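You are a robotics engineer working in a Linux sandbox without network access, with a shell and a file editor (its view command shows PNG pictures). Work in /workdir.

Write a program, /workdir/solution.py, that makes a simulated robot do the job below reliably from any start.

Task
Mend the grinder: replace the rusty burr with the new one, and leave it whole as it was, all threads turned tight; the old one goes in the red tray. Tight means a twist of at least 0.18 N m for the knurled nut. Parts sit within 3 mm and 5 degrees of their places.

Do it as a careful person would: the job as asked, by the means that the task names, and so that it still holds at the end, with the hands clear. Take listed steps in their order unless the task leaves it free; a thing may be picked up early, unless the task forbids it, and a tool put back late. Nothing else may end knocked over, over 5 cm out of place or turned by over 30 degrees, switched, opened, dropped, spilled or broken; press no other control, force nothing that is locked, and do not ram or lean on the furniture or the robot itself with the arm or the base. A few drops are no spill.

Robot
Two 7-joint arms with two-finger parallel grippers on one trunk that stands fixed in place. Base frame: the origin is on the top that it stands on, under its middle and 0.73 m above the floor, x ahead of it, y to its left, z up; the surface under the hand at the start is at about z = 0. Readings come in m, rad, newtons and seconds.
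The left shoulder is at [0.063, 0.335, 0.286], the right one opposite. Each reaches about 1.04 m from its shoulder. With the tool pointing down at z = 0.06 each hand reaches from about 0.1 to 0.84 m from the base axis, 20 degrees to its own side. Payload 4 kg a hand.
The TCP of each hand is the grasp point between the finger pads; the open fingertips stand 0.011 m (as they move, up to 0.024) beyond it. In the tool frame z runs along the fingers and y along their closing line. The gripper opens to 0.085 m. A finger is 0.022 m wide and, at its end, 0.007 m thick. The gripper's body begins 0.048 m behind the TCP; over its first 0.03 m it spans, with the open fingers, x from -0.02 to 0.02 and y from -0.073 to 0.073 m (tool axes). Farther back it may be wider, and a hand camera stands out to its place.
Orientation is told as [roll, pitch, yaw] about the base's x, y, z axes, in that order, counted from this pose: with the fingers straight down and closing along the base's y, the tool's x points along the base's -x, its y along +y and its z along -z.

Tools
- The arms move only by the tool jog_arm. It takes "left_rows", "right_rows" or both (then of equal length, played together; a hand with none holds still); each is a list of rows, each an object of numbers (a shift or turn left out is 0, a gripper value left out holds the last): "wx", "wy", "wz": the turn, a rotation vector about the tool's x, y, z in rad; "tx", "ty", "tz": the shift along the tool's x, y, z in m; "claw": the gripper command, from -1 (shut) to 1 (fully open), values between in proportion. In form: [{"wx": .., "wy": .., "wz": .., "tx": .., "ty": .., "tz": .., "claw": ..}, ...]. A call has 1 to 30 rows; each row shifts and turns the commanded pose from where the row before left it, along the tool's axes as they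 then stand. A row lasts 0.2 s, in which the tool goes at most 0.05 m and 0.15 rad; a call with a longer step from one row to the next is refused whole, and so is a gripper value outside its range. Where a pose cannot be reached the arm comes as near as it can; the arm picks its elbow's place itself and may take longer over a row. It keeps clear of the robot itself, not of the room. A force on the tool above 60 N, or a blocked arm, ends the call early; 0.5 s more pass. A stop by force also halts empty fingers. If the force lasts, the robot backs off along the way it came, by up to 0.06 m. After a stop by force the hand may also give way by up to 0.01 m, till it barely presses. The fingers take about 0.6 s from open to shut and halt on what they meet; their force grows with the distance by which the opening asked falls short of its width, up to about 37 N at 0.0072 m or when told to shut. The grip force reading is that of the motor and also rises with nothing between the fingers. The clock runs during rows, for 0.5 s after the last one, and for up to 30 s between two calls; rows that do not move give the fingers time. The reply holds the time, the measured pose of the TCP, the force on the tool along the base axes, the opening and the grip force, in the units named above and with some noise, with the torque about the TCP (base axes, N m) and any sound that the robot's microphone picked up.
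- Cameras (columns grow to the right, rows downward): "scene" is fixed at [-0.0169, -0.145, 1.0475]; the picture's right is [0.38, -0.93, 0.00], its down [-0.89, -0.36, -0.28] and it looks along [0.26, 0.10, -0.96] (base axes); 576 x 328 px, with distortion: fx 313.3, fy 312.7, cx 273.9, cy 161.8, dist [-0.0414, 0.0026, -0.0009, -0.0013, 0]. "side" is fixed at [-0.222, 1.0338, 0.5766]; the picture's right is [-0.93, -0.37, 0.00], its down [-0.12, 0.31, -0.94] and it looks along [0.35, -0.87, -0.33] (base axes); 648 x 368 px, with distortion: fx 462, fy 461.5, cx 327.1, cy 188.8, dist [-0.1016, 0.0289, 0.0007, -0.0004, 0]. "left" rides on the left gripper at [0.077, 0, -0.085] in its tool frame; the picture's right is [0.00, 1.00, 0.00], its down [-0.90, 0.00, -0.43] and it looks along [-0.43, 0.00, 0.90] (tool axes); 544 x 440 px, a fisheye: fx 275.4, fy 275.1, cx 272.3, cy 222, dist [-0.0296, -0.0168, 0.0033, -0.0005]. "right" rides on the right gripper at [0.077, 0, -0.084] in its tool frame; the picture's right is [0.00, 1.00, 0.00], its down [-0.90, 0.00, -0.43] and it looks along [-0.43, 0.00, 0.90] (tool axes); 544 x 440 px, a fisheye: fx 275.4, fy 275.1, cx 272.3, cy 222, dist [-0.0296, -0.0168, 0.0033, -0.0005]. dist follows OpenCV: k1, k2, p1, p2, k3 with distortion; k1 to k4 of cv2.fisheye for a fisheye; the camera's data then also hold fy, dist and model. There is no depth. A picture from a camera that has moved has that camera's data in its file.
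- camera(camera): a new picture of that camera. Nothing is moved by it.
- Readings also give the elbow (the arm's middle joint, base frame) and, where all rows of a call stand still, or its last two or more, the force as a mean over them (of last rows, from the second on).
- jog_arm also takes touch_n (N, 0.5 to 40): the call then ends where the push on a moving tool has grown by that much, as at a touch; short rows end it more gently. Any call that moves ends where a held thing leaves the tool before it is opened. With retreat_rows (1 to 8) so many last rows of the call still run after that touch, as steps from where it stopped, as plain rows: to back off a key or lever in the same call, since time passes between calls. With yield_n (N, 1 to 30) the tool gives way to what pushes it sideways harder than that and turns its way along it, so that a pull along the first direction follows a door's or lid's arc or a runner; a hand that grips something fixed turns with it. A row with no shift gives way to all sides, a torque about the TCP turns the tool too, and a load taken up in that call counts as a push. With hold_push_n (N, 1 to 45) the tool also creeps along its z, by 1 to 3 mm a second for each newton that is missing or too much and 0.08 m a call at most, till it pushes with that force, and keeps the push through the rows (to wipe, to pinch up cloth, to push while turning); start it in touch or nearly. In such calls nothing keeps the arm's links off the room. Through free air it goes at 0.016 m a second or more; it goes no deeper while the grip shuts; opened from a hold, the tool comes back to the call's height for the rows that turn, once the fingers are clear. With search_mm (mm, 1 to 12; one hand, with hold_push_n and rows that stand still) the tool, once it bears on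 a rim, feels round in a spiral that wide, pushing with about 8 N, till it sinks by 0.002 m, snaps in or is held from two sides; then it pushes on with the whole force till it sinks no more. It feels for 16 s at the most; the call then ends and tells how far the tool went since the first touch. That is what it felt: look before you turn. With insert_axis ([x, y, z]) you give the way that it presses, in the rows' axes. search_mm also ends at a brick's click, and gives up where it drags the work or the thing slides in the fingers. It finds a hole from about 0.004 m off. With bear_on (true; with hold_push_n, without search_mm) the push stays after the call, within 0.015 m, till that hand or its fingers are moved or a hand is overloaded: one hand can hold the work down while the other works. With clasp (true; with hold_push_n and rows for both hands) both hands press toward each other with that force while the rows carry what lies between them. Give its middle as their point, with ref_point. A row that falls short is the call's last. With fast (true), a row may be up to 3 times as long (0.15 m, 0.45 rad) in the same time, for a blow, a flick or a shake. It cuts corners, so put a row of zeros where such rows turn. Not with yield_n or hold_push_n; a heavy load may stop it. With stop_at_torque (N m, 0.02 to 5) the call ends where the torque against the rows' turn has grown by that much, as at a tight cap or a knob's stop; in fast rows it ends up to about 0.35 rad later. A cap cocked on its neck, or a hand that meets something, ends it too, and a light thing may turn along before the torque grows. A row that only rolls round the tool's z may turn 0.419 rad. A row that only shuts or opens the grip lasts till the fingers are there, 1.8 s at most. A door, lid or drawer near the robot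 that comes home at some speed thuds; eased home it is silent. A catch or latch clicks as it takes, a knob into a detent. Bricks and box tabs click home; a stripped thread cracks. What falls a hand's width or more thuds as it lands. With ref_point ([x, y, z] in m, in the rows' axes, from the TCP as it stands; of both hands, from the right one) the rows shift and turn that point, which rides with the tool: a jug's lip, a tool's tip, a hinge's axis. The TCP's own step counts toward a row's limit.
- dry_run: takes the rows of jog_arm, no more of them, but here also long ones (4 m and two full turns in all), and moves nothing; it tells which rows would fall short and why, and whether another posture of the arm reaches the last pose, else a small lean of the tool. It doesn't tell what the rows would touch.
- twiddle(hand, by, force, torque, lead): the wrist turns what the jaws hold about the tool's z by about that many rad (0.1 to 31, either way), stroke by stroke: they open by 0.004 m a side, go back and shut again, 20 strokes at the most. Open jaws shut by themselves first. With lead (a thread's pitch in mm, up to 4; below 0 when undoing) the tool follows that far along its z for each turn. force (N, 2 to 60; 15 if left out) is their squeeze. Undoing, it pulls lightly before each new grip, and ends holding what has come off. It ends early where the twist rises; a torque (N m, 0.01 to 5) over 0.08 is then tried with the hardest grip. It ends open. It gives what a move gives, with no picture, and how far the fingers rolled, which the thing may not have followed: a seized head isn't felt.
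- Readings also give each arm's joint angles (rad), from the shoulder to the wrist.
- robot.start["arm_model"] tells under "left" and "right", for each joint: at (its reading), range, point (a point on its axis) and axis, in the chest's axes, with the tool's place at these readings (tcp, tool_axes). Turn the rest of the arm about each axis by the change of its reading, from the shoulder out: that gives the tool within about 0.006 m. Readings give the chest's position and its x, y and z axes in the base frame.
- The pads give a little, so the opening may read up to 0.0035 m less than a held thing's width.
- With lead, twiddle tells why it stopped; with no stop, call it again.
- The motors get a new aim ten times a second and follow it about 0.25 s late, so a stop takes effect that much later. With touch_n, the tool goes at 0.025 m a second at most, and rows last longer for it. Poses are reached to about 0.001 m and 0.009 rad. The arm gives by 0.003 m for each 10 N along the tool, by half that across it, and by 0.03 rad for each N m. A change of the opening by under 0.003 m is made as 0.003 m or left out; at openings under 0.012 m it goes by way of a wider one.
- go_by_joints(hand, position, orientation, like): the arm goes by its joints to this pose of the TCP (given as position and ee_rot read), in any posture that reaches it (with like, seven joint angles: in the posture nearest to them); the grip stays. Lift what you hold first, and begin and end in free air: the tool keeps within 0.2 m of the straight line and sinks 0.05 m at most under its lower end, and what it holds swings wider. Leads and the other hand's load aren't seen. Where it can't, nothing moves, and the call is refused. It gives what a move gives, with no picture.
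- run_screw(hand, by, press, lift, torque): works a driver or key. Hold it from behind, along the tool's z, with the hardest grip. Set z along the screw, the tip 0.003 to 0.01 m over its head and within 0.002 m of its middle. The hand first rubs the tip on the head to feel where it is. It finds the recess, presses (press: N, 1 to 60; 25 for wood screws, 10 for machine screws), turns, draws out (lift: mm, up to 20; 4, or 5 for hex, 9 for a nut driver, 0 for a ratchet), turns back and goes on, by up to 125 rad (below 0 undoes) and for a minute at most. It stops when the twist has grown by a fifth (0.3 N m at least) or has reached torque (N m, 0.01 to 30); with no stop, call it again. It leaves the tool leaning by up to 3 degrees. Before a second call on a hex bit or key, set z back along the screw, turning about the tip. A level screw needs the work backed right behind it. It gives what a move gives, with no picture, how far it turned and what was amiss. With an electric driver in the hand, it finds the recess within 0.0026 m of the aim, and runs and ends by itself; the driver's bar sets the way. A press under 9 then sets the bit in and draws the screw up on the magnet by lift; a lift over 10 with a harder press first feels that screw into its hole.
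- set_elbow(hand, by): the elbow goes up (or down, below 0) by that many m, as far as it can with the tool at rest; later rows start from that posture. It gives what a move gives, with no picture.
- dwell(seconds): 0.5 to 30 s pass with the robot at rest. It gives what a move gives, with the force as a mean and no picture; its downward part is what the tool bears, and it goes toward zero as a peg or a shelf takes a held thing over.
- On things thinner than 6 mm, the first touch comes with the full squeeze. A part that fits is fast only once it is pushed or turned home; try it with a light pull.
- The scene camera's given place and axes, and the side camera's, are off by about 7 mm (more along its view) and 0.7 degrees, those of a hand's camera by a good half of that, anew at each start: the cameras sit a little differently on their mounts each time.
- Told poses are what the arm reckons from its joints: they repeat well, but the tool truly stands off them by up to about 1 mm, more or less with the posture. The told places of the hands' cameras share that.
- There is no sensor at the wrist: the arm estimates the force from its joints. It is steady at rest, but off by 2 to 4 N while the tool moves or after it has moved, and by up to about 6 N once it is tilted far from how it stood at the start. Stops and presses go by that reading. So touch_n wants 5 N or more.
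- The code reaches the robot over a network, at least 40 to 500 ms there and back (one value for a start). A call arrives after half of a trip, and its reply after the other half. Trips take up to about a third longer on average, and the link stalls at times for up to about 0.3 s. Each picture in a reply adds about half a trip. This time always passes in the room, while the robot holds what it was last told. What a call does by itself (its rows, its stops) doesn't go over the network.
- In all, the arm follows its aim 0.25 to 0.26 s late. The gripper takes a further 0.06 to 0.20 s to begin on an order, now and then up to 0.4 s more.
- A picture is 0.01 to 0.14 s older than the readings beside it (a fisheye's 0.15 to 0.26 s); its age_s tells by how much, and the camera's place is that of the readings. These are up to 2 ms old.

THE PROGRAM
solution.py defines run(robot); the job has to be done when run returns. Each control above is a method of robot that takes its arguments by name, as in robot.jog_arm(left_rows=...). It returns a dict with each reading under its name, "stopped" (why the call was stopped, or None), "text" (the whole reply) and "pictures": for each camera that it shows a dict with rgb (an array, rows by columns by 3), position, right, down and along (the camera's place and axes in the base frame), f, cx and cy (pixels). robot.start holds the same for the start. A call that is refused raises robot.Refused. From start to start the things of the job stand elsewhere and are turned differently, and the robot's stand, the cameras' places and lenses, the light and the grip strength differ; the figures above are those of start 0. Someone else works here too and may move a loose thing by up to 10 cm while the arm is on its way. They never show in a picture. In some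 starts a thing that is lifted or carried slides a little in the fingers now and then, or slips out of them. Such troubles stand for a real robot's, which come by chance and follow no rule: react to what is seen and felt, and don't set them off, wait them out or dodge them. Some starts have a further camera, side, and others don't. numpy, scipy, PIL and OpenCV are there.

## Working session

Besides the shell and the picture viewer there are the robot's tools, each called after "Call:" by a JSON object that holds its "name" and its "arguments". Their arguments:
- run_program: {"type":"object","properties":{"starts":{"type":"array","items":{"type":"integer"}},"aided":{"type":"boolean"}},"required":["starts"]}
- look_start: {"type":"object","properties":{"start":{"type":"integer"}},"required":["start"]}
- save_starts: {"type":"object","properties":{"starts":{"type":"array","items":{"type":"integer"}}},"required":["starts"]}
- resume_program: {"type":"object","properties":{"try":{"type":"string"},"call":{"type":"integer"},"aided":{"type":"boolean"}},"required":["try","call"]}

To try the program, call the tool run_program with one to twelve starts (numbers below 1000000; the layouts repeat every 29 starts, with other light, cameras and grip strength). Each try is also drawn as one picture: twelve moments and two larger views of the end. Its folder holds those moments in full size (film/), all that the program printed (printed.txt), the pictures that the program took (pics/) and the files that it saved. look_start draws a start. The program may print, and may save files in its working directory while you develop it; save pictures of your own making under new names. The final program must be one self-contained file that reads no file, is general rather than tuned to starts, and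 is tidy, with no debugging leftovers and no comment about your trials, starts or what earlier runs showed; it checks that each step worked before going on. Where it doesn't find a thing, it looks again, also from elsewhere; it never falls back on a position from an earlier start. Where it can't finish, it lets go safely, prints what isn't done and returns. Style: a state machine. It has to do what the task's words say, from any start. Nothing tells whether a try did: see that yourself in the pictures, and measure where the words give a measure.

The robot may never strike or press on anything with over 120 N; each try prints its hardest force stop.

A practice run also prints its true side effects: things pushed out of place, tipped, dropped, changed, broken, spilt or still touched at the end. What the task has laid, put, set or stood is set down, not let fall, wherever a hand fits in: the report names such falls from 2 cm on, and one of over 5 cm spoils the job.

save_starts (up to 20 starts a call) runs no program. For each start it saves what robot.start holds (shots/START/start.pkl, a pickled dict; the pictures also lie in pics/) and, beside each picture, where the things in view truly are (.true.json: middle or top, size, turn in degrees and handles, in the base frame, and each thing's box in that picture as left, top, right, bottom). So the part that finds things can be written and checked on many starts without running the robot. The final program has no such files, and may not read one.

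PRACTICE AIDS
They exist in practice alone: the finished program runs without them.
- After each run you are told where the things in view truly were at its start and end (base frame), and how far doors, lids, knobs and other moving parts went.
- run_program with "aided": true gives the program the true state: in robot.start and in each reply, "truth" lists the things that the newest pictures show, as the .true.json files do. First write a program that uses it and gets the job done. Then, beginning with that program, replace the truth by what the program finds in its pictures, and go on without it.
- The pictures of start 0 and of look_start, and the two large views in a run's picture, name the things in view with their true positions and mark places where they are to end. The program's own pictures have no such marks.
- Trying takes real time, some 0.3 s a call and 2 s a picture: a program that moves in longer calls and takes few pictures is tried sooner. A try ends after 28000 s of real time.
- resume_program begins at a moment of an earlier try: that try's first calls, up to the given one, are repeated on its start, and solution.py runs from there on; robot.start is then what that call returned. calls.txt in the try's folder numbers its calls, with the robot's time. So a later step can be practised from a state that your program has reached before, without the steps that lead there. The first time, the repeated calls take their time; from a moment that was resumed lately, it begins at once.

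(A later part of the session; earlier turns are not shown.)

```bash
cd /workdir; cat > summ.py <<'E'
import json,pickle,glob,numpy as np
names=set()
for s in range(40):
    d=pickle.load(open(f'shots/{s}/start.pkl','rb'))
    T={}
    for f in glob.glob(f'shots/{s}/pics/*.true.json'):
        for t in json.load(open(f))['things']: T[t['name']]=t
    names|=set(T)
    g=T['iron spice grinder'];b=T['new burr'];r=T['scrap'];l=T['grinder leaflet'];c=T['grinder crank']
    print(s,'G',g['centre'][:2],g['yaw'],c['yaw'],'B',b['centre'][:2],b['yaw'],'R',r['top'][:2],r['yaw'],'L',l['centre'][:2],'Lh',np.round(d['left_position'],2),'Rh',np.round(d['right_position'],2))
print(names)
E
python3 summ.py
python3 - <<'E'
from PIL import Image
import pickle
ims=[]
W=Image.new('RGB',(648*3,368*4))
for i,s in enumerate(range(12)):
    d=pickle.load(open(f'/workdir/shots/{s}/start.pkl','rb'))
    W.paste(Image.fromarray(d['pictures']['side']['rgb']),(648*(i%3),368*(i//3)))
W.save('/tmp/side.png')
W=Image.new('RGB',(576*3,328*4))
for i,s in enumerate(range(12)):
    d=pickle.load(open(f'/workdir/shots/{s}/start.pkl','rb'))
    W.paste(Image.fromarray(d['pictures']['scene']['rgb']),(576*(i%3),328*(i//3)))
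W.save('/tmp/scene.png')
E
```

```text
0 G [0.316, 0.079] 14.0 14.0 B [0.214, 0.279] -103.0 R [0.196, -0.305] -62.0 L [0.548, -0.032] Lh [0.33 0.17 0.43] Rh [ 0.36 -0.12  0.44]
1 G [0.321, 0.101] 73.0 73.0 B [0.247, 0.255] -85.0 R [0.227, -0.277] -107.0 L [0.602, -0.03] Lh [0.34 0.17 0.36] Rh [ 0.44 -0.14  0.35]
2 G [0.215, -0.005] 90.0 90.0 B [0.204, 0.248] -75.0 R [0.206, -0.269] -104.0 L [0.557, -0.025] Lh [0.36 0.11 0.41] Rh [ 0.37 -0.27  0.36]
3 G [0.318, -0.028] 107.0 107.0 B [0.224, 0.248] -105.0 R [0.209, -0.283] -108.0 L [0.549, -0.026] Lh [0.37 0.05 0.44] Rh [ 0.36 -0.28  0.37]
4 G [0.214, 0.003] 88.0 88.0 B [0.224, 0.229] -114.0 R [0.213, -0.294] -72.0 L [0.549, -0.03] Lh [0.36 0.09 0.34] Rh [ 0.37 -0.27  0.39]
5 G [0.303, 0.082] 114.0 114.0 B [0.19, 0.285] -89.0 R [0.203, -0.273] -111.0 L [0.547, -0.028] Lh [0.33 0.18 0.39] Rh [ 0.37 -0.08  0.38]
6 G [0.279, 0.005] 92.0 92.0 B [0.255, 0.25] -78.0 R [0.248, -0.276] -113.0 L [0.603, -0.03] Lh [0.37 0.08 0.44] Rh [ 0.38 -0.25  0.35]
7 G [0.252, 0.036] 93.0 93.0 B [0.183, 0.282] -82.0 R [0.206, -0.289] -92.0 L [0.557, -0.025] Lh [0.42 0.19 0.34] Rh [ 0.33 -0.19  0.43]
8 G [0.322, 0.016] 118.0 118.0 B [0.214, 0.275] -97.0 R [0.201, -0.258] -98.0 L [0.557, -0.025] Lh [0.42 0.18 0.38] Rh [ 0.47 -0.28  0.34]
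9 G [0.252, 0.045] 93.0 93.0 B [0.222, 0.245] -86.0 R [0.193, -0.293] -85.0 L [0.557, -0.025] Lh [0.36 0.12 0.38] Rh [ 0.35 -0.13  0.37]
10 G [0.265, -0.005] 90.0 90.0 B [0.278, 0.26] -71.0 R [0.221, -0.266] -70.0 L [0.605, -0.037] Lh [0.36 0.12 0.44] Rh [ 0.32 -0.19  0.43]
11 G [0.324, -0.004] 93.0 93.0 B [0.214, 0.282] -87.0 R [0.209, -0.289] -79.0 L [0.552, -0.03] Lh [0.37 0.08 0.34] Rh [ 0.32 -0.2   0.41]
12 G [0.229, 0.014] 88.0 88.0 B [0.204, 0.244] -107.0 R [0.185, -0.3] -102.0 L [0.555, -0.035] Lh [0.36 0.11 0.44] Rh [ 0.38 -0.26  0.38]
13 G [0.278, 0.049] 101.0 101.0 B [0.228, 0.284] -87.0 R [0.195, -0.282] -115.0 L [0.557, -0.025] Lh [0.34 0.16 0.42] Rh [ 0.42 -0.19  0.36]
14 G [0.226, 0.006] 88.0 88.0 B [0.209, 0.229] -95.0 R [0.201, -0.305] -123.0 L [0.557, -0.025] Lh [0.37 0.06 0.43] Rh [ 0.41 -0.21  0.35]
15 G [0.316, 0.051] 127.0 127.0 B [0.224, 0.245] -82.0 R [0.199, -0.273] -61.0 L [0.557, -0.025] Lh [0.33 0.17 0.4 ] Rh [ 0.42 -0.18  0.36]
16 G [0.289, 0.103] 90.0 90.0 B [0.197, 0.246] -87.0 R [0.192, -0.282] -107.0 L [0.557, -0.025] Lh [0.49 0.39 0.37] Rh [ 0.37 -0.06  0.35]
17 G [0.247, 0.116] 90.0 90.0 B [0.203, 0.246] -88.0 R [0.203, -0.282] -70.0 L [0.557, -0.025] Lh [0.31 0.21 0.39] Rh [ 0.37 -0.06  0.4 ]
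18 G [0.217, 0.01] 94.0 94.0 B [0.207, 0.258] -115.0 R [0.201, -0.298] -72.0 L [0.557, -0.025] Lh [0.36 0.1  0.4 ] Rh [ 0.47 -0.28  0.34]
19 G [0.277, 0.051] 68.0 68.0 B [0.219, 0.224] -109.0 R [0.191, -0.272] -88.0 L [0.557, -0.025] Lh [0.34 0.17 0.43] Rh [ 0.34 -0.17  0.41]
20 G [0.284, 0.1] 118.0 118.0 B [0.215, 0.26] -96.0 R [0.209, -0.259] -100.0 L [0.557, -0.025] Lh [0.32 0.19 0.44] Rh [ 0.37 -0.08  0.34]
21 G [0.247, 0.044] 90.0 90.0 B [0.191, 0.28] -91.0 R [0.192, -0.267] -105.0 L [0.557, -0.025] Lh [0.36 0.12 0.43] Rh [ 0.35 -0.13  0.41]
22 G [0.308, 0.056] 69.0 69.0 B [0.27, 0.232] -107.0 R [0.192, -0.283] -83.0 L [0.607, -0.025] Lh [0.33 0.18 0.42] Rh [ 0.42 -0.19  0.36]
23 G [0.231, 0.012] 97.0 97.0 B [0.226, 0.203] -95.0 R [0.209, -0.279] -94.0 L [0.557, -0.025] Lh [0.36 0.11 0.39] Rh [ 0.33 -0.18  0.42]
24 G [0.289, 0.058] 101.0 101.0 B [0.225, 0.237] -100.0 R [0.209, -0.296] -103.0 L [0.557, -0.025] Lh [0.34 0.16 0.4 ] Rh [ 0.34 -0.16  0.41]
25 G [0.228, 0.0] 93.0 93.0 B [0.19, 0.24] -90.0 R [0.195, -0.309] -89.0 L [0.557, -0.025] Lh [0.37 0.06 0.43] Rh [ 0.36 -0.29  0.41]
26 G [0.328, 0.063] 97.0 97.0 B [0.271, 0.255] -85.0 R [0.239, -0.29] -71.0 L [0.607, -0.025] Lh [0.42 0.18 0.34] Rh [ 0.43 -0.17  0.34]
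27 G [0.371, 0.084] 120.0 120.0 B [0.254, 0.23] -94.0 R [0.22, -0.277] -123.0 L [0.607, -0.025] Lh [0.47 0.28 0.35] Rh [ 0.43 -0.15  0.36]
28 G [0.215, -0.005] 90.0 90.0 B [0.221, 0.288] -69.0 R [0.208, -0.267] -76.0 L [0.551, -0.036] Lh [0.37 0.08 0.37] Rh [ 0.36 -0.29  0.4 ]
29 G [0.316, 0.08] 14.0 14.0 B [0.214, 0.279] -103.0 R [0.196, -0.305] -62.0 L [0.548, -0.032] Lh [0.34 0.16 0.41] Rh [ 0.44 -0.14  0.34]
30 G [0.321, 0.1] 73.0 73.0 B [0.247, 0.255] -85.0 R [0.227, -0.277] -107.0 L [0.602, -0.03] Lh [0.4  0.23 0.34] Rh [ 0.37 -0.09  0.37]
31 G [0.215, -0.005] 90.0 90.0 B [0.204, 0.248] -75.0 R [0.206, -0.269] -104.0 L [0.557, -0.025] Lh [0.36 0.1  0.38] Rh [ 0.33 -0.18  0.42]
32 G [0.318, -0.028] 107.0 107.0 B [0.224, 0.248] -105.0 R [0.209, -0.283] -108.0 L [0.549, -0.026] Lh [0.45 0.07 0.41] Rh [ 0.33 -0.19  0.4 ]
33 G [0.214, 0.003] 88.0 88.0 B [0.224, 0.229] -114.0 R [0.213, -0.294] -72.0 L [0.549, -0.03] Lh [0.37 0.07 0.38] Rh [ 0.33 -0.18  0.42]
34 G [0.303, 0.082] 114.0 114.0 B [0.19, 0.285] -89.0 R [0.203, -0.273] -111.0 L [0.547, -0.028] Lh [0.45 0.3  0.34] Rh [ 0.35 -0.13  0.44]
35 G [0.279, 0.005] 92.0 92.0 B [0.255, 0.25] -78.0 R [0.248, -0.276] -113.0 L [0.603, -0.03] Lh [0.36 0.09 0.35] Rh [ 0.41 -0.21  0.39]
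36 G [0.252, 0.036] 93.0 93.0 B [0.183, 0.282] -82.0 R [0.206, -0.289] -92.0 L [0.557, -0.025] Lh [0.36 0.1  0.37] Rh [ 0.4  -0.22  0.34]
37 G [0.322, 0.016] 118.0 118.0 B [0.214, 0.275] -97.0 R [0.201, -0.258] -98.0 L [0.557, -0.025] Lh [0.35 0.14 0.39] Rh [ 0.33 -0.19  0.42]
38 G [0.252, 0.045] 93.0 93.0 B [0.221, 0.245] -86.0 R [0.193, -0.293] -85.0 L [0.557, -0.025] Lh [0.36 0.11 0.43] Rh [ 0.43 -0.15  0.34]
39 G [0.265, -0.005] 90.0 90.0 B [0.278, 0.26] -71.0 R [0.221, -0.266] -70.0 L [0.605, -0.037] Lh [0.36 0.12 0.44] Rh [ 0.37 -0.28  0.37]
{'hopper lid', 'pepper mill crank', 'grinder leaflet', 'coffee mill crank', 'coffee mill drawer', 'knurled nut', 'red tray', 'scrap', 'iron spice grinder', 'new burr', 'sponge', 'brass hopper', 'grinder crank', 'porcelain door knob', 'ring burr', 'coffee mill', 'citrus press ram', 'blue spares dish', 'pepper mill'}
```

View /tmp/side.png

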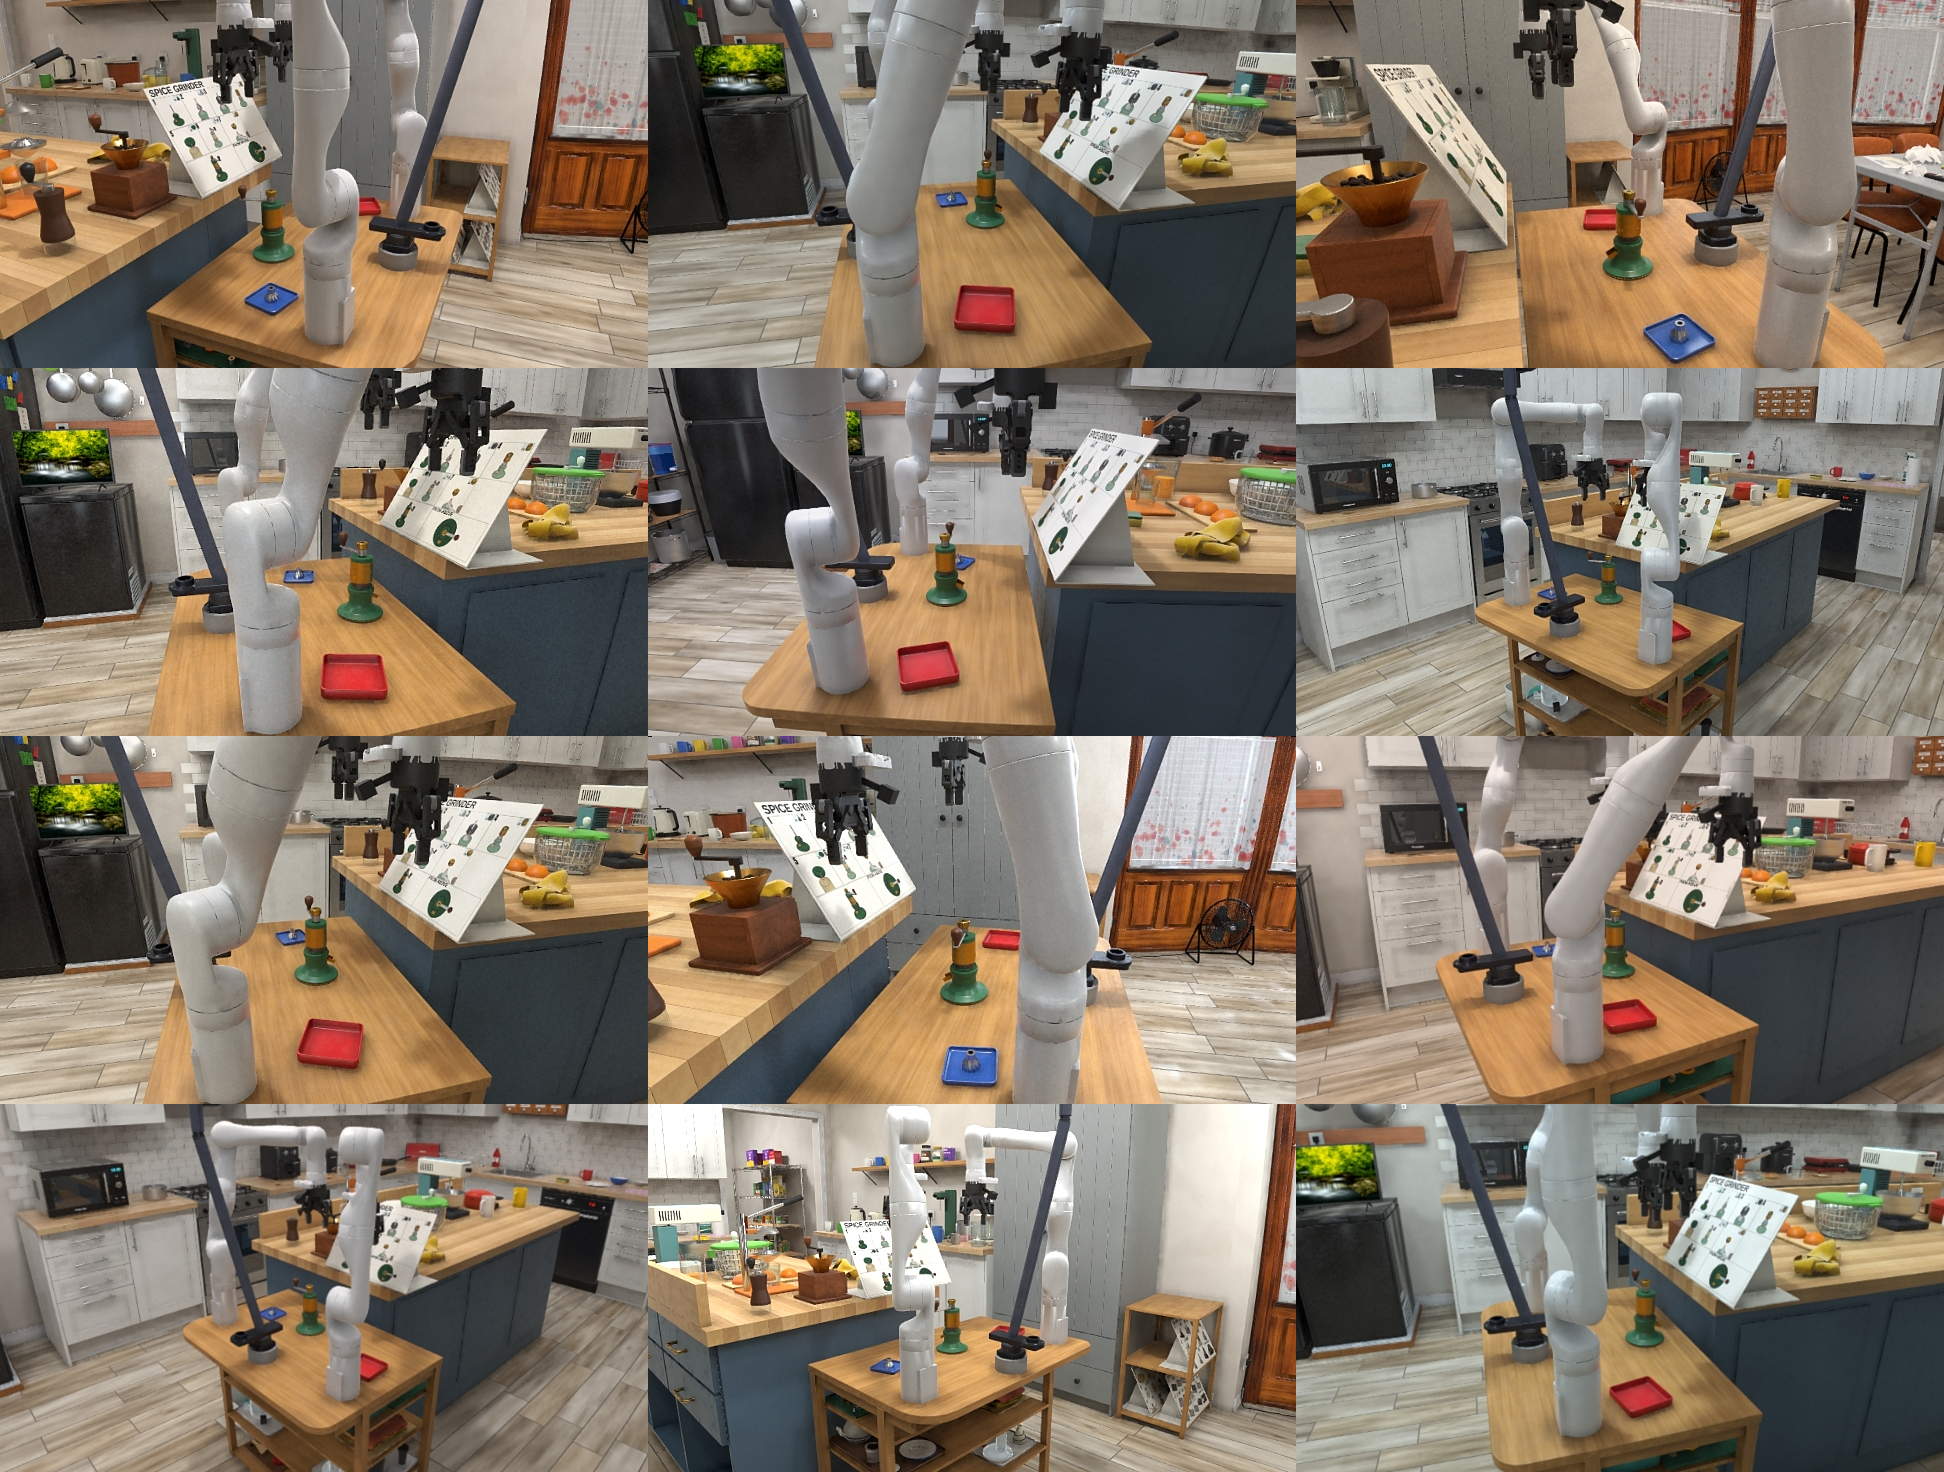

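View /tmp/scene.png

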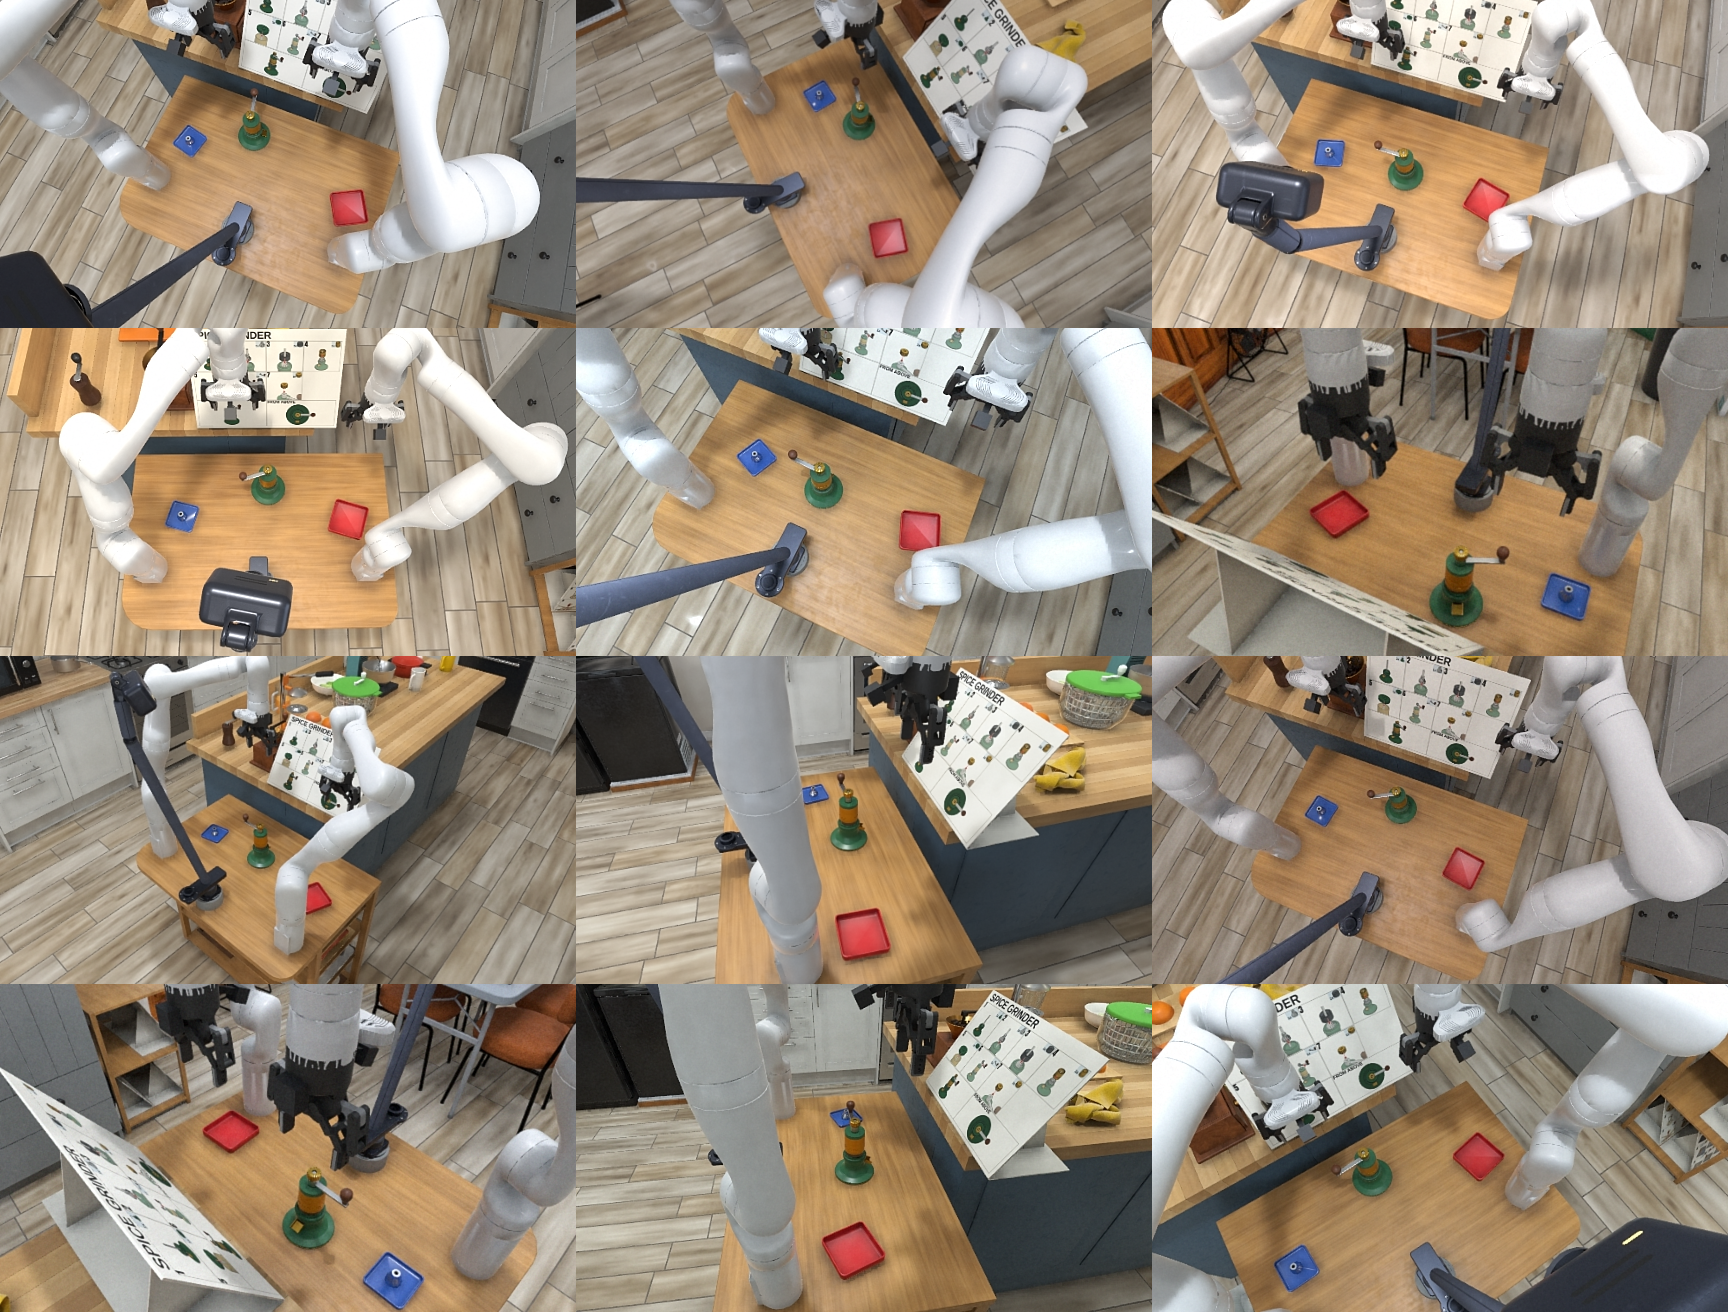

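```bash
cd /workdir; mkdir -p dev; cat > dev/base.py <<'E'
import numpy as np, cv2, json, pickle
from scipy.spatial.transform import Rotation as Rot
R0=np.diag([-1.,1,-1])
def rpy2R(r): return Rot.from_euler('xyz',r).as_matrix()@R0
def R2rpy(R): return Rot.from_matrix(R@R0).as_euler('xyz')
def Rd(yaw=0,pitch=0,roll=0): return rpy2R(np.radians([roll,pitch,yaw]))
class Bot:
    def __init__(s,robot):
        s.r=robot; s.last=robot.start; s.n=0
    def pose(s,h): return np.array(s.last[h+'_position']),rpy2R(s.last[h+'_ee_rot'])
    def call(s,name,**k):
        o=getattr(s.r,name)(**k)
        if 'left_position' in o: s.last=o
        return o
    def show(s,h,tag=''):
        o=s.last
        print(tag,'t',o['time_s'],h,o[h+'_position'],np.degrees(o[h+'_ee_rot']).round(1),'F',o[h+'_contact_force'],'T',o[h+'_ft_torque'],'gap',o[h+'_finger_gap'],o[h+'_finger_force'],'stop',o['stopped'])
    def rows(s,h,p,R,step=0.04,turn=0.14,claw=None,n=None):
        p0,Ra=s.pose(h)
        R=Ra if R is None else R
        rv=Rot.from_matrix(Ra.T@R).as_rotvec(); d=np.array(p)-p0
        n=n or max(1,int(np.ceil(max(np.linalg.norm(d)/step,np.linalg.norm(rv)/turn))))
        out=[];Rc=Ra
        for i in range(n):
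            t=Rc.T@d/n; w=rv/n
            row=dict(tx=t[0],ty=t[1],tz=t[2],wx=w[0],wy=w[1],wz=w[2])
            if claw is not None: row['claw']=claw
            out.append({k:float(v) for k,v in row.items()})
            Rc=Rc@Rot.from_rotvec(w).as_matrix()
        return out
    def move(s,h,p,R=None,step=0.04,turn=0.14,claw=None,still=0,**k):
        rows=s.rows(h,p,R,step,turn,claw)+[{}]*still
        for i in range(0,len(rows),30):
            o=s.call('jog_arm',**{h+'_rows':rows[i:i+30]},**k)
            if o['stopped']: break
        return o
    def grip(s,h,gap):
        return s.call('jog_arm',**{h+'_rows':[{'claw':float(np.clip(gap/0.0425-1,-1,1))}]})
    def pic(s,c,name=None):
        o=s.r.camera(camera=c)
        P=o['pictures'][c]
        if name:
            cv2.imwrite(name+'.png',P['rgb'][...,::-1])
            pickle.dump((P,{k:v for k,v in s.last.items() if k!='pictures'}),open(name+'.pkl','wb'))
        return P
E
cat > dev/e1.py <<'E'
def run(robot):
    b=Bot(robot)
    o=b.move('left',[0.30,0.33,0.40],Rd()); print(o['text']); print(list(o['pictures']))
    b.move('right',[0.28,-0.12,0.44],Rd())
    R=Rd(pitch=-45)
    print(R)
    n=np.array([-0.81,0,0.59]); up=np.array([0.59,0,0.81]); c=np.array([0.548,-0.032,0.303])
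    for i,(u,v,dist) in enumerate([(0.0,0,0.28),(0.08,-0.14,0.165),(0.08,-0.04,0.165),(0.08,0.05,0.165),(0.08,0.14,0.165),(-0.01,0.14,0.165),(-0.01,0.05,0.165),(-0.01,-0.04,0.165),(-0.01,-0.14,0.165),(-0.1,-0.14,0.19),(-0.1,0.1,0.19)]):
        cam=c+u*up+np.array([0,v,0])+dist*n
        p=cam-R@np.array([0.077,0,-0.085])
        b.move('right',p,R,still=2); b.show('right',str(p))
        b.pic('right',f'leaf{i}')
    print(robot.camera(camera='right').keys())
E
cat dev/base.py dev/e1.py > solution.py
```

```text
(no output)
```

Call:
{"name": "run_program", "arguments": {"starts": [0], "aided": true}}

```text
start 0: the program ran to its end; ended at 29 s after 25 calls; force stops 0; side effects: none; picture: runs/003_start0/film.png
truly, at the start (base frame, m): iron spice grinder middle [0.316, 0.079, 0.089], turned 14.0 degrees; new burr middle [0.214, 0.279, 0.019], turned -103.0 degrees; ring burr middle [0.316, 0.079, 0.082], turned 14.0 degrees; brass hopper middle [0.316, 0.079, 0.112], turned 14.0 degrees; hopper lid middle [0.316, 0.079, 0.14], turned 14.0 degrees; grinder crank middle [0.352, 0.088, 0.17], turned 14.0 degrees; knurled nut middle [0.316, 0.079, 0.172], turned 14.0 degrees; scrap top [0.196, -0.305, 0.004], turned -62.0 degrees; grinder leaflet middle [0.548, -0.032, 0.303], turned -91.0 degrees; coffee mill crank middle [0.648, 0.27, 0.358], turned to -0.0 degrees (shut 0.0, open 360.0); coffee mill drawer middle [0.59, 0.243, 0.214], slid to -0.0 (shut 0.0, open 0.07); coffee mill middle [0.59, 0.27, 0.253], turned 0.0 degrees; pepper mill crank middle [0.585, 0.51, 0.314], turned to 0.0 degrees (shut 0.0, open 360.0)
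truly, at the end (base frame, m): iron spice grinder middle [0.316, 0.079, 0.089], turned 14.0 degrees; new burr middle [0.214, 0.279, 0.019], turned -103.0 degrees; ring burr middle [0.316, 0.079, 0.082], turned 14.0 degrees; brass hopper middle [0.316, 0.079, 0.112], turned 14.0 degrees; hopper lid middle [0.316, 0.079, 0.14], turned 14.0 degrees; grinder crank middle [0.352, 0.088, 0.17], turned 14.0 degrees; knurled nut middle [0.316, 0.079, 0.172], turned 14.0 degrees; scrap top [0.196, -0.305, 0.004], turned -62.0 degrees; grinder leaflet middle [0.548, -0.032, 0.303], turned -91.0 degrees; coffee mill drawer middle [0.59, 0.243, 0.214], slid to -0.0 (shut 0.0, open 0.07); coffee mill middle [0.59, 0.27, 0.253], turned 0.0 degrees; coffee mill crank middle [0.648, 0.27, 0.358], turned to -0.0 degrees (shut 0.0, open 360.0); sponge middle [0.72, 0.17, 0.186], turned 170.0 degrees; pepper mill crank middle [0.585, 0.51, 0.314], turned to 0.0 degrees (shut 0.0, open 360.0); pepper mill middle [0.55, 0.51, 0.23], turned 0.0 degrees; blue spares dish middle [0.214, 0.279, 0.006], turned -103.0 degrees
truly, parts that move: coffee mill crank turns from 0 (shut) to 360 (open) degrees: -0 at the start, -0 to -0 on the way, -0 at the end; coffee mill drawer slides from 0 (shut) to 70 (open) mm: -0 at the start, -0 to -0 on the way, -0 at the end; pepper mill crank turns from 0 (shut) to 360 (open) degrees: 0 at the start, 0 to 0 on the way, 0 at the end; citrus press lever turns from 0 (shut) to 50 (open) degrees: 0.4 at the start, 0.4 to 0.4 on the way, 0.4 at the end
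s: [0.298, -0.192, 0.234, 1.726, 0.042, 1.604, 3.079]
left_elbow: [-0.014, 0.3581, 0.699]
right_position: [0.3552, -0.124, 0.4416]
right_ee_rot: [-0.002, 0.0, 0.0]
right_contact_force: [0.0, 0.0, 0.0]
right_ft_torque: [0.01, 0.0, 0.0]
right_finger_gap: 0.0851
right_finger_force: 0.0
right_joint angles: [0.552, 0.12, -0.065, 1.3, 0.009, 1.723, 2.527]
right_elbow: [0.105, -0.3081, 0.7041]
left joints allow a turn about the tool's z of: [0.0, -6.283]
chest position: [0.0, 0.0001, 0.286]
chest axes: [[1.0, 0.0001, 0.0], [-0.0001, 1.0, 0.0], [0.0, 0.0, 1.0]]
[]
[[-0.70710678  0.          0.70710678]
 [ 0.          1.          0.        ]
 [-0.70710678  0.         -0.70710678]]
[ 0.4357513  -0.032       0.46254315] t 5.7 right [0.4369, -0.0316, 0.4632] [  0.1 -44.7  -0.1] F [2.5, 0.6, -0.1] T [0.08, 0.27, -0.02] gap 0.0851 0.1 stop None
[ 0.5761013  -0.172       0.45949315] t 8.2 right [0.5763, -0.1722, 0.4599] [  0.2 -45.1  -0.2] F [1.8, -0.3, -0.1] T [0.03, 0.11, -0.03] gap 0.0851 0.0 stop None
[ 0.5761013  -0.072       0.45949315] t 10.2 right [0.5757, -0.072, 0.4583] [  0.1 -45.1  -0.2] F [1.9, 1.2, 0.7] T [-0.11, 0.11, -0.14] gap 0.0851 0.0 stop None
[0.5761013  0.018      0.45949315] t 12.5 right [0.5757, 0.0183, 0.4592] [ -0.4 -45.2   0.4] F [2.0, 0.5, 0.1] T [-0.06, 0.19, -0.11] gap 0.0851 0.1 stop None
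[0.5761013  0.108      0.45949315] t 14.7 right [0.5755, 0.1074, 0.4602] [  0.4 -44.7  -0.2] F [2.1, -0.9, 0.8] T [0.12, 0.2, 0.07] gap 0.0851 0.1 stop None
[0.5230013  0.108      0.38659315] t 16.7 right [0.5235, 0.1073, 0.3863] [ -0.2 -44.9   0.2] F [1.2, -0.4, 0.8] T [0.05, 0.12, 0.08] gap 0.0851 0.1 stop None
[0.5230013  0.018      0.38659315] t 18.8 right [0.5231, 0.018, 0.3868] [ -0.2 -45.1   0.2] F [2.7, -0.5, 0.9] T [0.03, 0.35, 0.1] gap 0.0851 0.1 stop None
[ 0.5230013  -0.072       0.38659315] t 20.8 right [0.523, -0.0717, 0.3862] [ -0.2 -45.    0.2] F [1.3, -0.7, -0.3] T [0.12, 0.05, 0.15] gap 0.0851 0.0 stop None
[ 0.5230013  -0.172       0.38659315] t 22.9 right [0.523, -0.1717, 0.3862] [  0.4 -44.9  -0.1] F [1.6, -0.8, 0.8] T [0.12, 0.19, 0.14] gap 0.0851 0.1 stop None
[ 0.4496513  -0.172       0.32844315] t 24.9 right [0.4499, -0.172, 0.3284] [ -0.2 -45.4   0.3] F [1.3, -0.9, 0.9] T [0.14, 0.14, 0.07] gap 0.0851 0.0 stop None
[0.4496513  0.068      0.32844315] t 27.8 right [0.4509, 0.0687, 0.3285] [  0.5 -45.   -0.8] F [1.1, -0.8, 1.3] T [0.22, 0.2, 0.04] gap 0.0851 0.0 stop None
dict_keys(['stopped', 'text', 'taken', 'truth', 'pictures'])
```

```bash
cd /workdir; ls runs/003_start0 runs/003_start0/*/; cat runs/003_start0/calls.txt | cut -c1-200 | head; head -20 runs/003_start0/printed.txt
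```

```text
runs/003_start0:
calls.txt
film
film.png
leaf0.pkl
leaf0.png
leaf1.pkl
leaf1.png
leaf10.pkl
leaf10.png
leaf2.pkl
leaf2.png
leaf3.pkl
leaf3.png
leaf4.pkl
leaf4.png
leaf5.pkl
leaf5.png
leaf6.pkl
leaf6.png
leaf7.pkl
leaf7.png
leaf8.pkl
leaf8.png
leaf9.pkl
leaf9.png
pics
printed.txt
solution.py

runs/003_start0/film/:
00_0s.png
01_0s.png
02_6s.png
03_6s.png
04_13s.png
05_13s.png
06_19s.png
07_19s.png
08_25s.png
09_25s.png
10_29s.png
11_29s.png

runs/003_start0/pics/:
000_left.json
000_left.png
000_right.json
000_right.png
000_scene.json
000_scene.png
000_side.json
000_side.png
005_right.json
005_right.png
007_right.json
007_right.png
009_right.json
009_right.png
012_right.json
012_right.png
014_right.json
014_right.png
016_right.json
016_right.png
019_right.json
019_right.png
021_right.json
021_right.png
023_right.json
023_right.png
026_right.json
026_right.png
028_right.json
028_right.png
029_right.json
029_right.png
1 1.9 s jog_arm
2 3.4 s jog_arm
3 5.7 s jog_arm
4 5.9 s camera
5 8.2 s jog_arm
6 8.4 s camera
7 10.2 s jog_arm
8 10.7 s camera
9 12.5 s jog_arm
10 12.8 s camera
time_s: 1.9
left_position: [0.299, 0.3302, 0.3998]
left_ee_rot: [-0.002, 0.002, -0.004]
left_contact_force: [1.6, -0.9, -0.4]
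left_ft_torque: [0.25, 0.18, 0.01]
left_finger_gap: 0.0851
left_finger_force: 0.1
left_joint angles: [0.298, -0.192, 0.234, 1.726, 0.042, 1.604, 3.079]
left_elbow: [-0.014, 0.3581, 0.699]
right_position: [0.3552, -0.124, 0.4416]
right_ee_rot: [-0.002, 0.0, 0.0]
right_contact_force: [0.0, 0.0, 0.0]
right_ft_torque: [0.01, 0.0, 0.0]
right_finger_gap: 0.0851
right_finger_force: 0.0
right_joint angles: [0.552, 0.12, -0.065, 1.3, 0.009, 1.723, 2.527]
right_elbow: [0.105, -0.3081, 0.7041]
left joints allow a turn about the tool's z of: [0.0, -6.283]
chest position: [0.0, 0.0001, 0.286]
chest axes: [[1.0, 0.0001, 0.0], [-0.0001, 1.0, 0.0], [0.0, 0.0, 1.0]]
```

```bash
cd /workdir; cat > dev/geo.py <<'E'
import numpy as np, cv2, pickle
def project(P,X):
    X=np.asarray(X,float); sh=X.shape[:-1]; d=X.reshape(-1,3)-P['position']
    x=d@P['right'];y=d@P['down'];z=d@P['along']
    k=P['dist']
    if P['model']=='fisheye':
        r=np.hypot(x,y)+1e-12; th=np.arctan2(r,z)
        td=th*(1+k[0]*th**2+k[1]*th**4+k[2]*th**6+k[3]*th**8)
        u=td*x/r;v=td*y/r
    else:
        a=x/z;b=y/z;r2=a*a+b*b;g=1+k[0]*r2+k[1]*r2**2+k[4]*r2**3
        u=a*g+2*k[2]*a*b+k[3]*(r2+2*a*a);v=b*g+k[2]*(r2+2*b*b)+2*k[3]*a*b
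    return np.stack([u*P['f']+P['cx'],v*P['fy']+P['cy']],-1).reshape(*sh,2)
def plane(P,c,ex,ey,w,h,res):
    u=(np.arange(int(w/res))-w/res/2+.5)*res;v=(np.arange(int(h/res))-h/res/2+.5)*res
    X=np.array(c)+u[None,:,None]*np.array(ex)+v[:,None,None]*np.array(ey)
    m=project(P,X).astype(np.float32)
    return cv2.remap(P['rgb'],m[...,0],m[...,1],cv2.INTER_CUBIC)
E
python3 - <<'E'
import sys; sys.path.insert(0,'dev')
from geo import *
up=np.array([0.59,0,0.81]); c=np.array([0.548,-0.032,0.303])
P,_=pickle.load(open('runs/003_start0/leaf0.pkl','rb'))
cv2.imwrite('/tmp/l0.png',plane(P,c,[0,-1,0],-up,0.46,0.36,0.0004)[...,::-1])
L=[]
for i,(u,v) in {4:(0.08,0.15),3:(0.08,0.05),2:(0.08,-0.05),1:(0.08,-0.15),5:(-0.01,0.15),6:(-0.01,0.05),7:(-0.01,-0.05),8:(-0.01,-0.15)}.items():
    P,_=pickle.load(open(f'runs/003_start0/leaf{i}.pkl','rb'))
    L.append(plane(P,c+u*up+np.array([0,v,0]),[0,-1,0],-up,0.125,0.125,0.00025))
cv2.imwrite('/tmp/l1.png',np.vstack([np.hstack(L[:4]),np.hstack(L[4:])])[...,::-1])
E
```

```text
(no output)
```

View /tmp/l0.png

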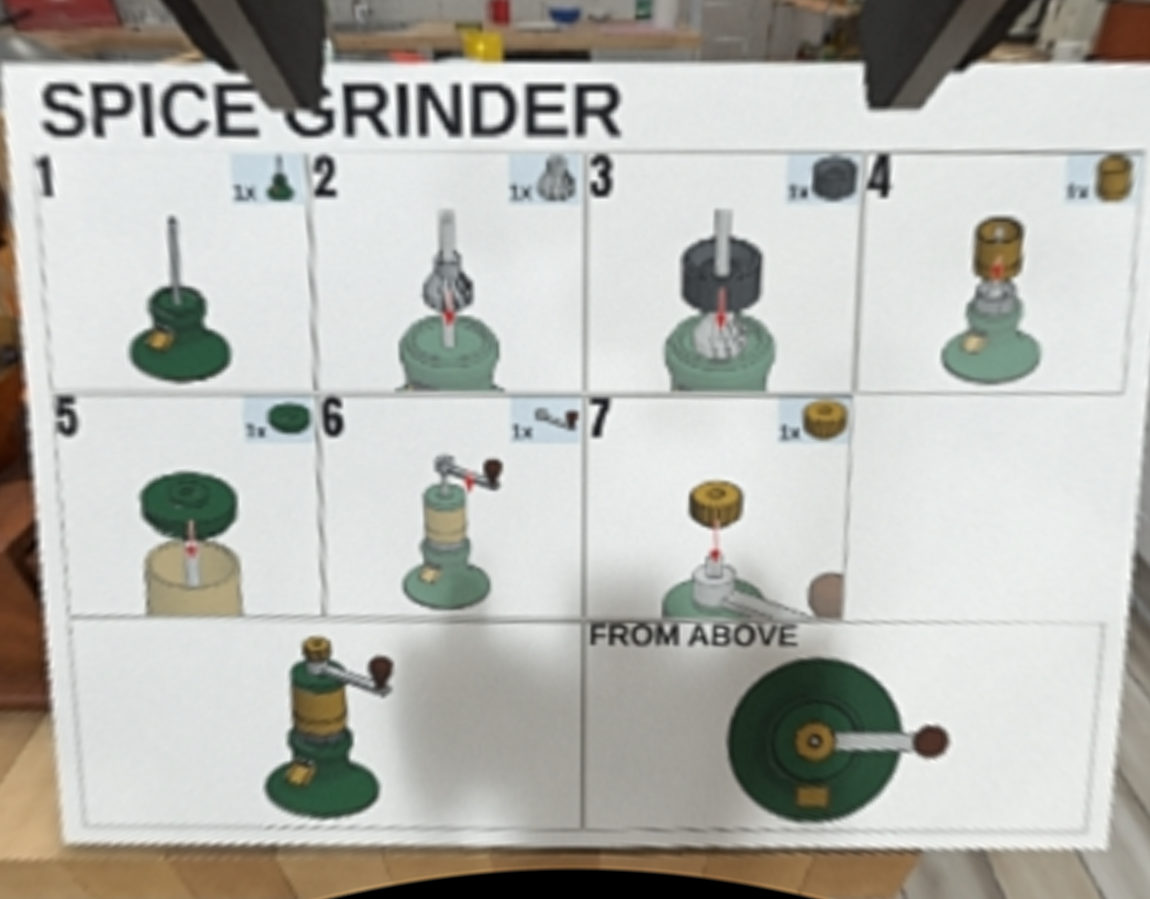

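View /tmp/l1.png

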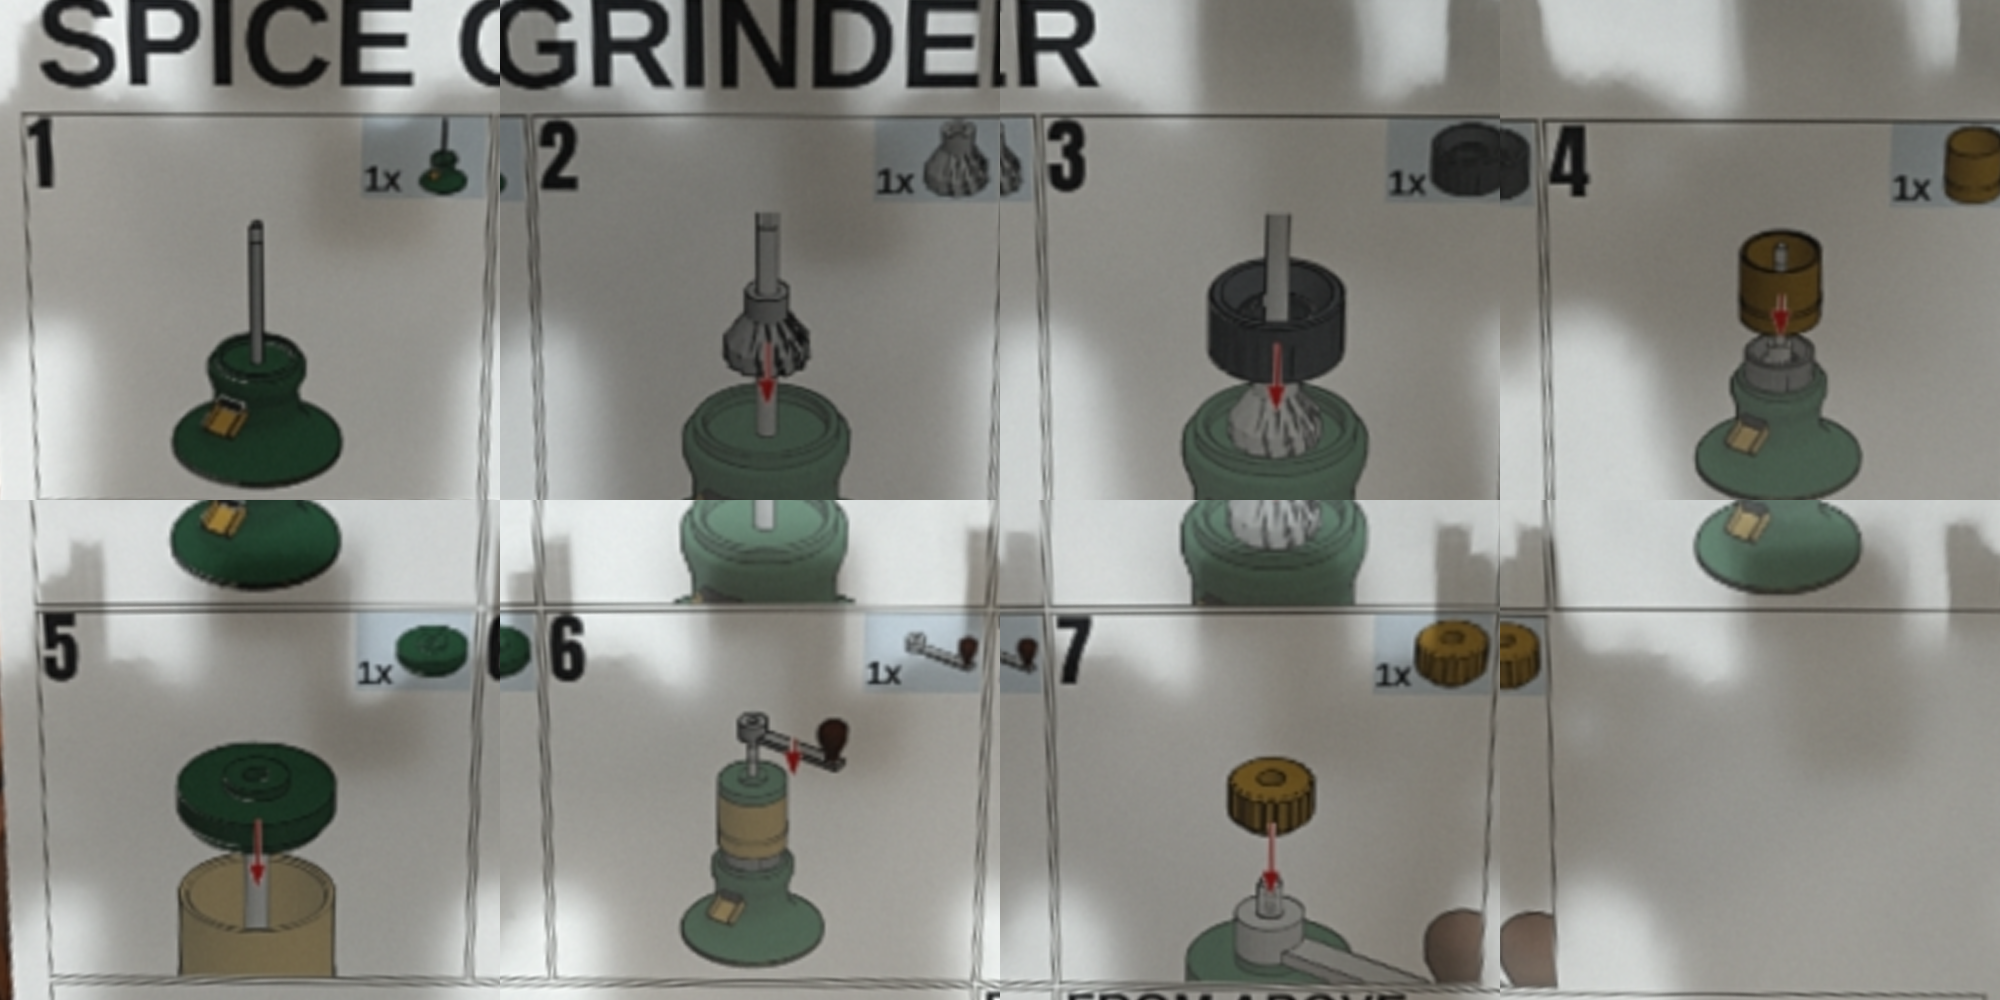

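```bash
cd /workdir; cat > dev/e2.py <<'E'
def run(robot):
    b=Bot(robot)
    T={t['name']:t for t in robot.start['truth']}
    print(robot.start['truth'][0])
    G=np.array(T['knurled nut']['centre']); B=np.array(T['new burr']['centre'])
    b.move('left',[0.30,0.33,0.30],Rd(yaw=-30))
    b.move('right',[G[0]-0.03,G[1]-0.05,0.32],Rd(yaw=40)); b.show('right')
    b.move('right',[G[0],G[1],0.26],Rd(yaw=90),still=2); b.show('right'); print(b.last['text'])
    b.pic('right','g0')
    b.move('right',[G[0],G[1]+0.07,0.225],Rd(yaw=90),still=2); b.show('right')
    b.pic('right','g1')
    b.move('right',[G[0],G[1],0.215],Rd(yaw=90),still=2); b.show('right')
    b.pic('right','g2')
    b.move('right',[G[0],G[1]-0.07,0.215],Rd(yaw=90,pitch=-30),still=2); b.show('right')
    b.move('right',[G[0],G[1]-0.06,0.15],Rd(yaw=90,pitch=-40),still=2); b.show('right')
    b.pic('right','g3'); b.pic('left','l3'); b.pic('side','s3')
    b.move('right',[G[0],G[1]-0.03,0.11],Rd(yaw=90,pitch=-45),still=2); b.show('right'); print(b.last['text'])
    b.pic('right','g4'); b.pic('side','s4')
    b.move('left',[B[0]+0.07,B[1],0.10],Rd(),still=2); b.show('left')
    b.pic('left','b0')
    b.move('left',[B[0]+0.07,B[1],0.03],Rd(),still=2); b.show('left')
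    b.pic('left','b1')
    b.move('left',[B[0]+0.07,B[1],0.10],Rd(),still=2); b.show('left')
    b.move('left',[B[0],B[1],0.07],Rd(yaw=-90,pitch=-20),still=2); b.show('left')
    b.move('left',[B[0],B[1],0.03],Rd(yaw=-90,pitch=-20),still=2); b.show('left')
    b.pic('left','b2'); b.pic('side','s5')
    b.move('left',[B[0],B[1],0.1],Rd(yaw=-90,pitch=-20),still=2); b.show('left')
E
cat dev/base.py dev/e2.py > solution.py
```

```text
(no output)
```

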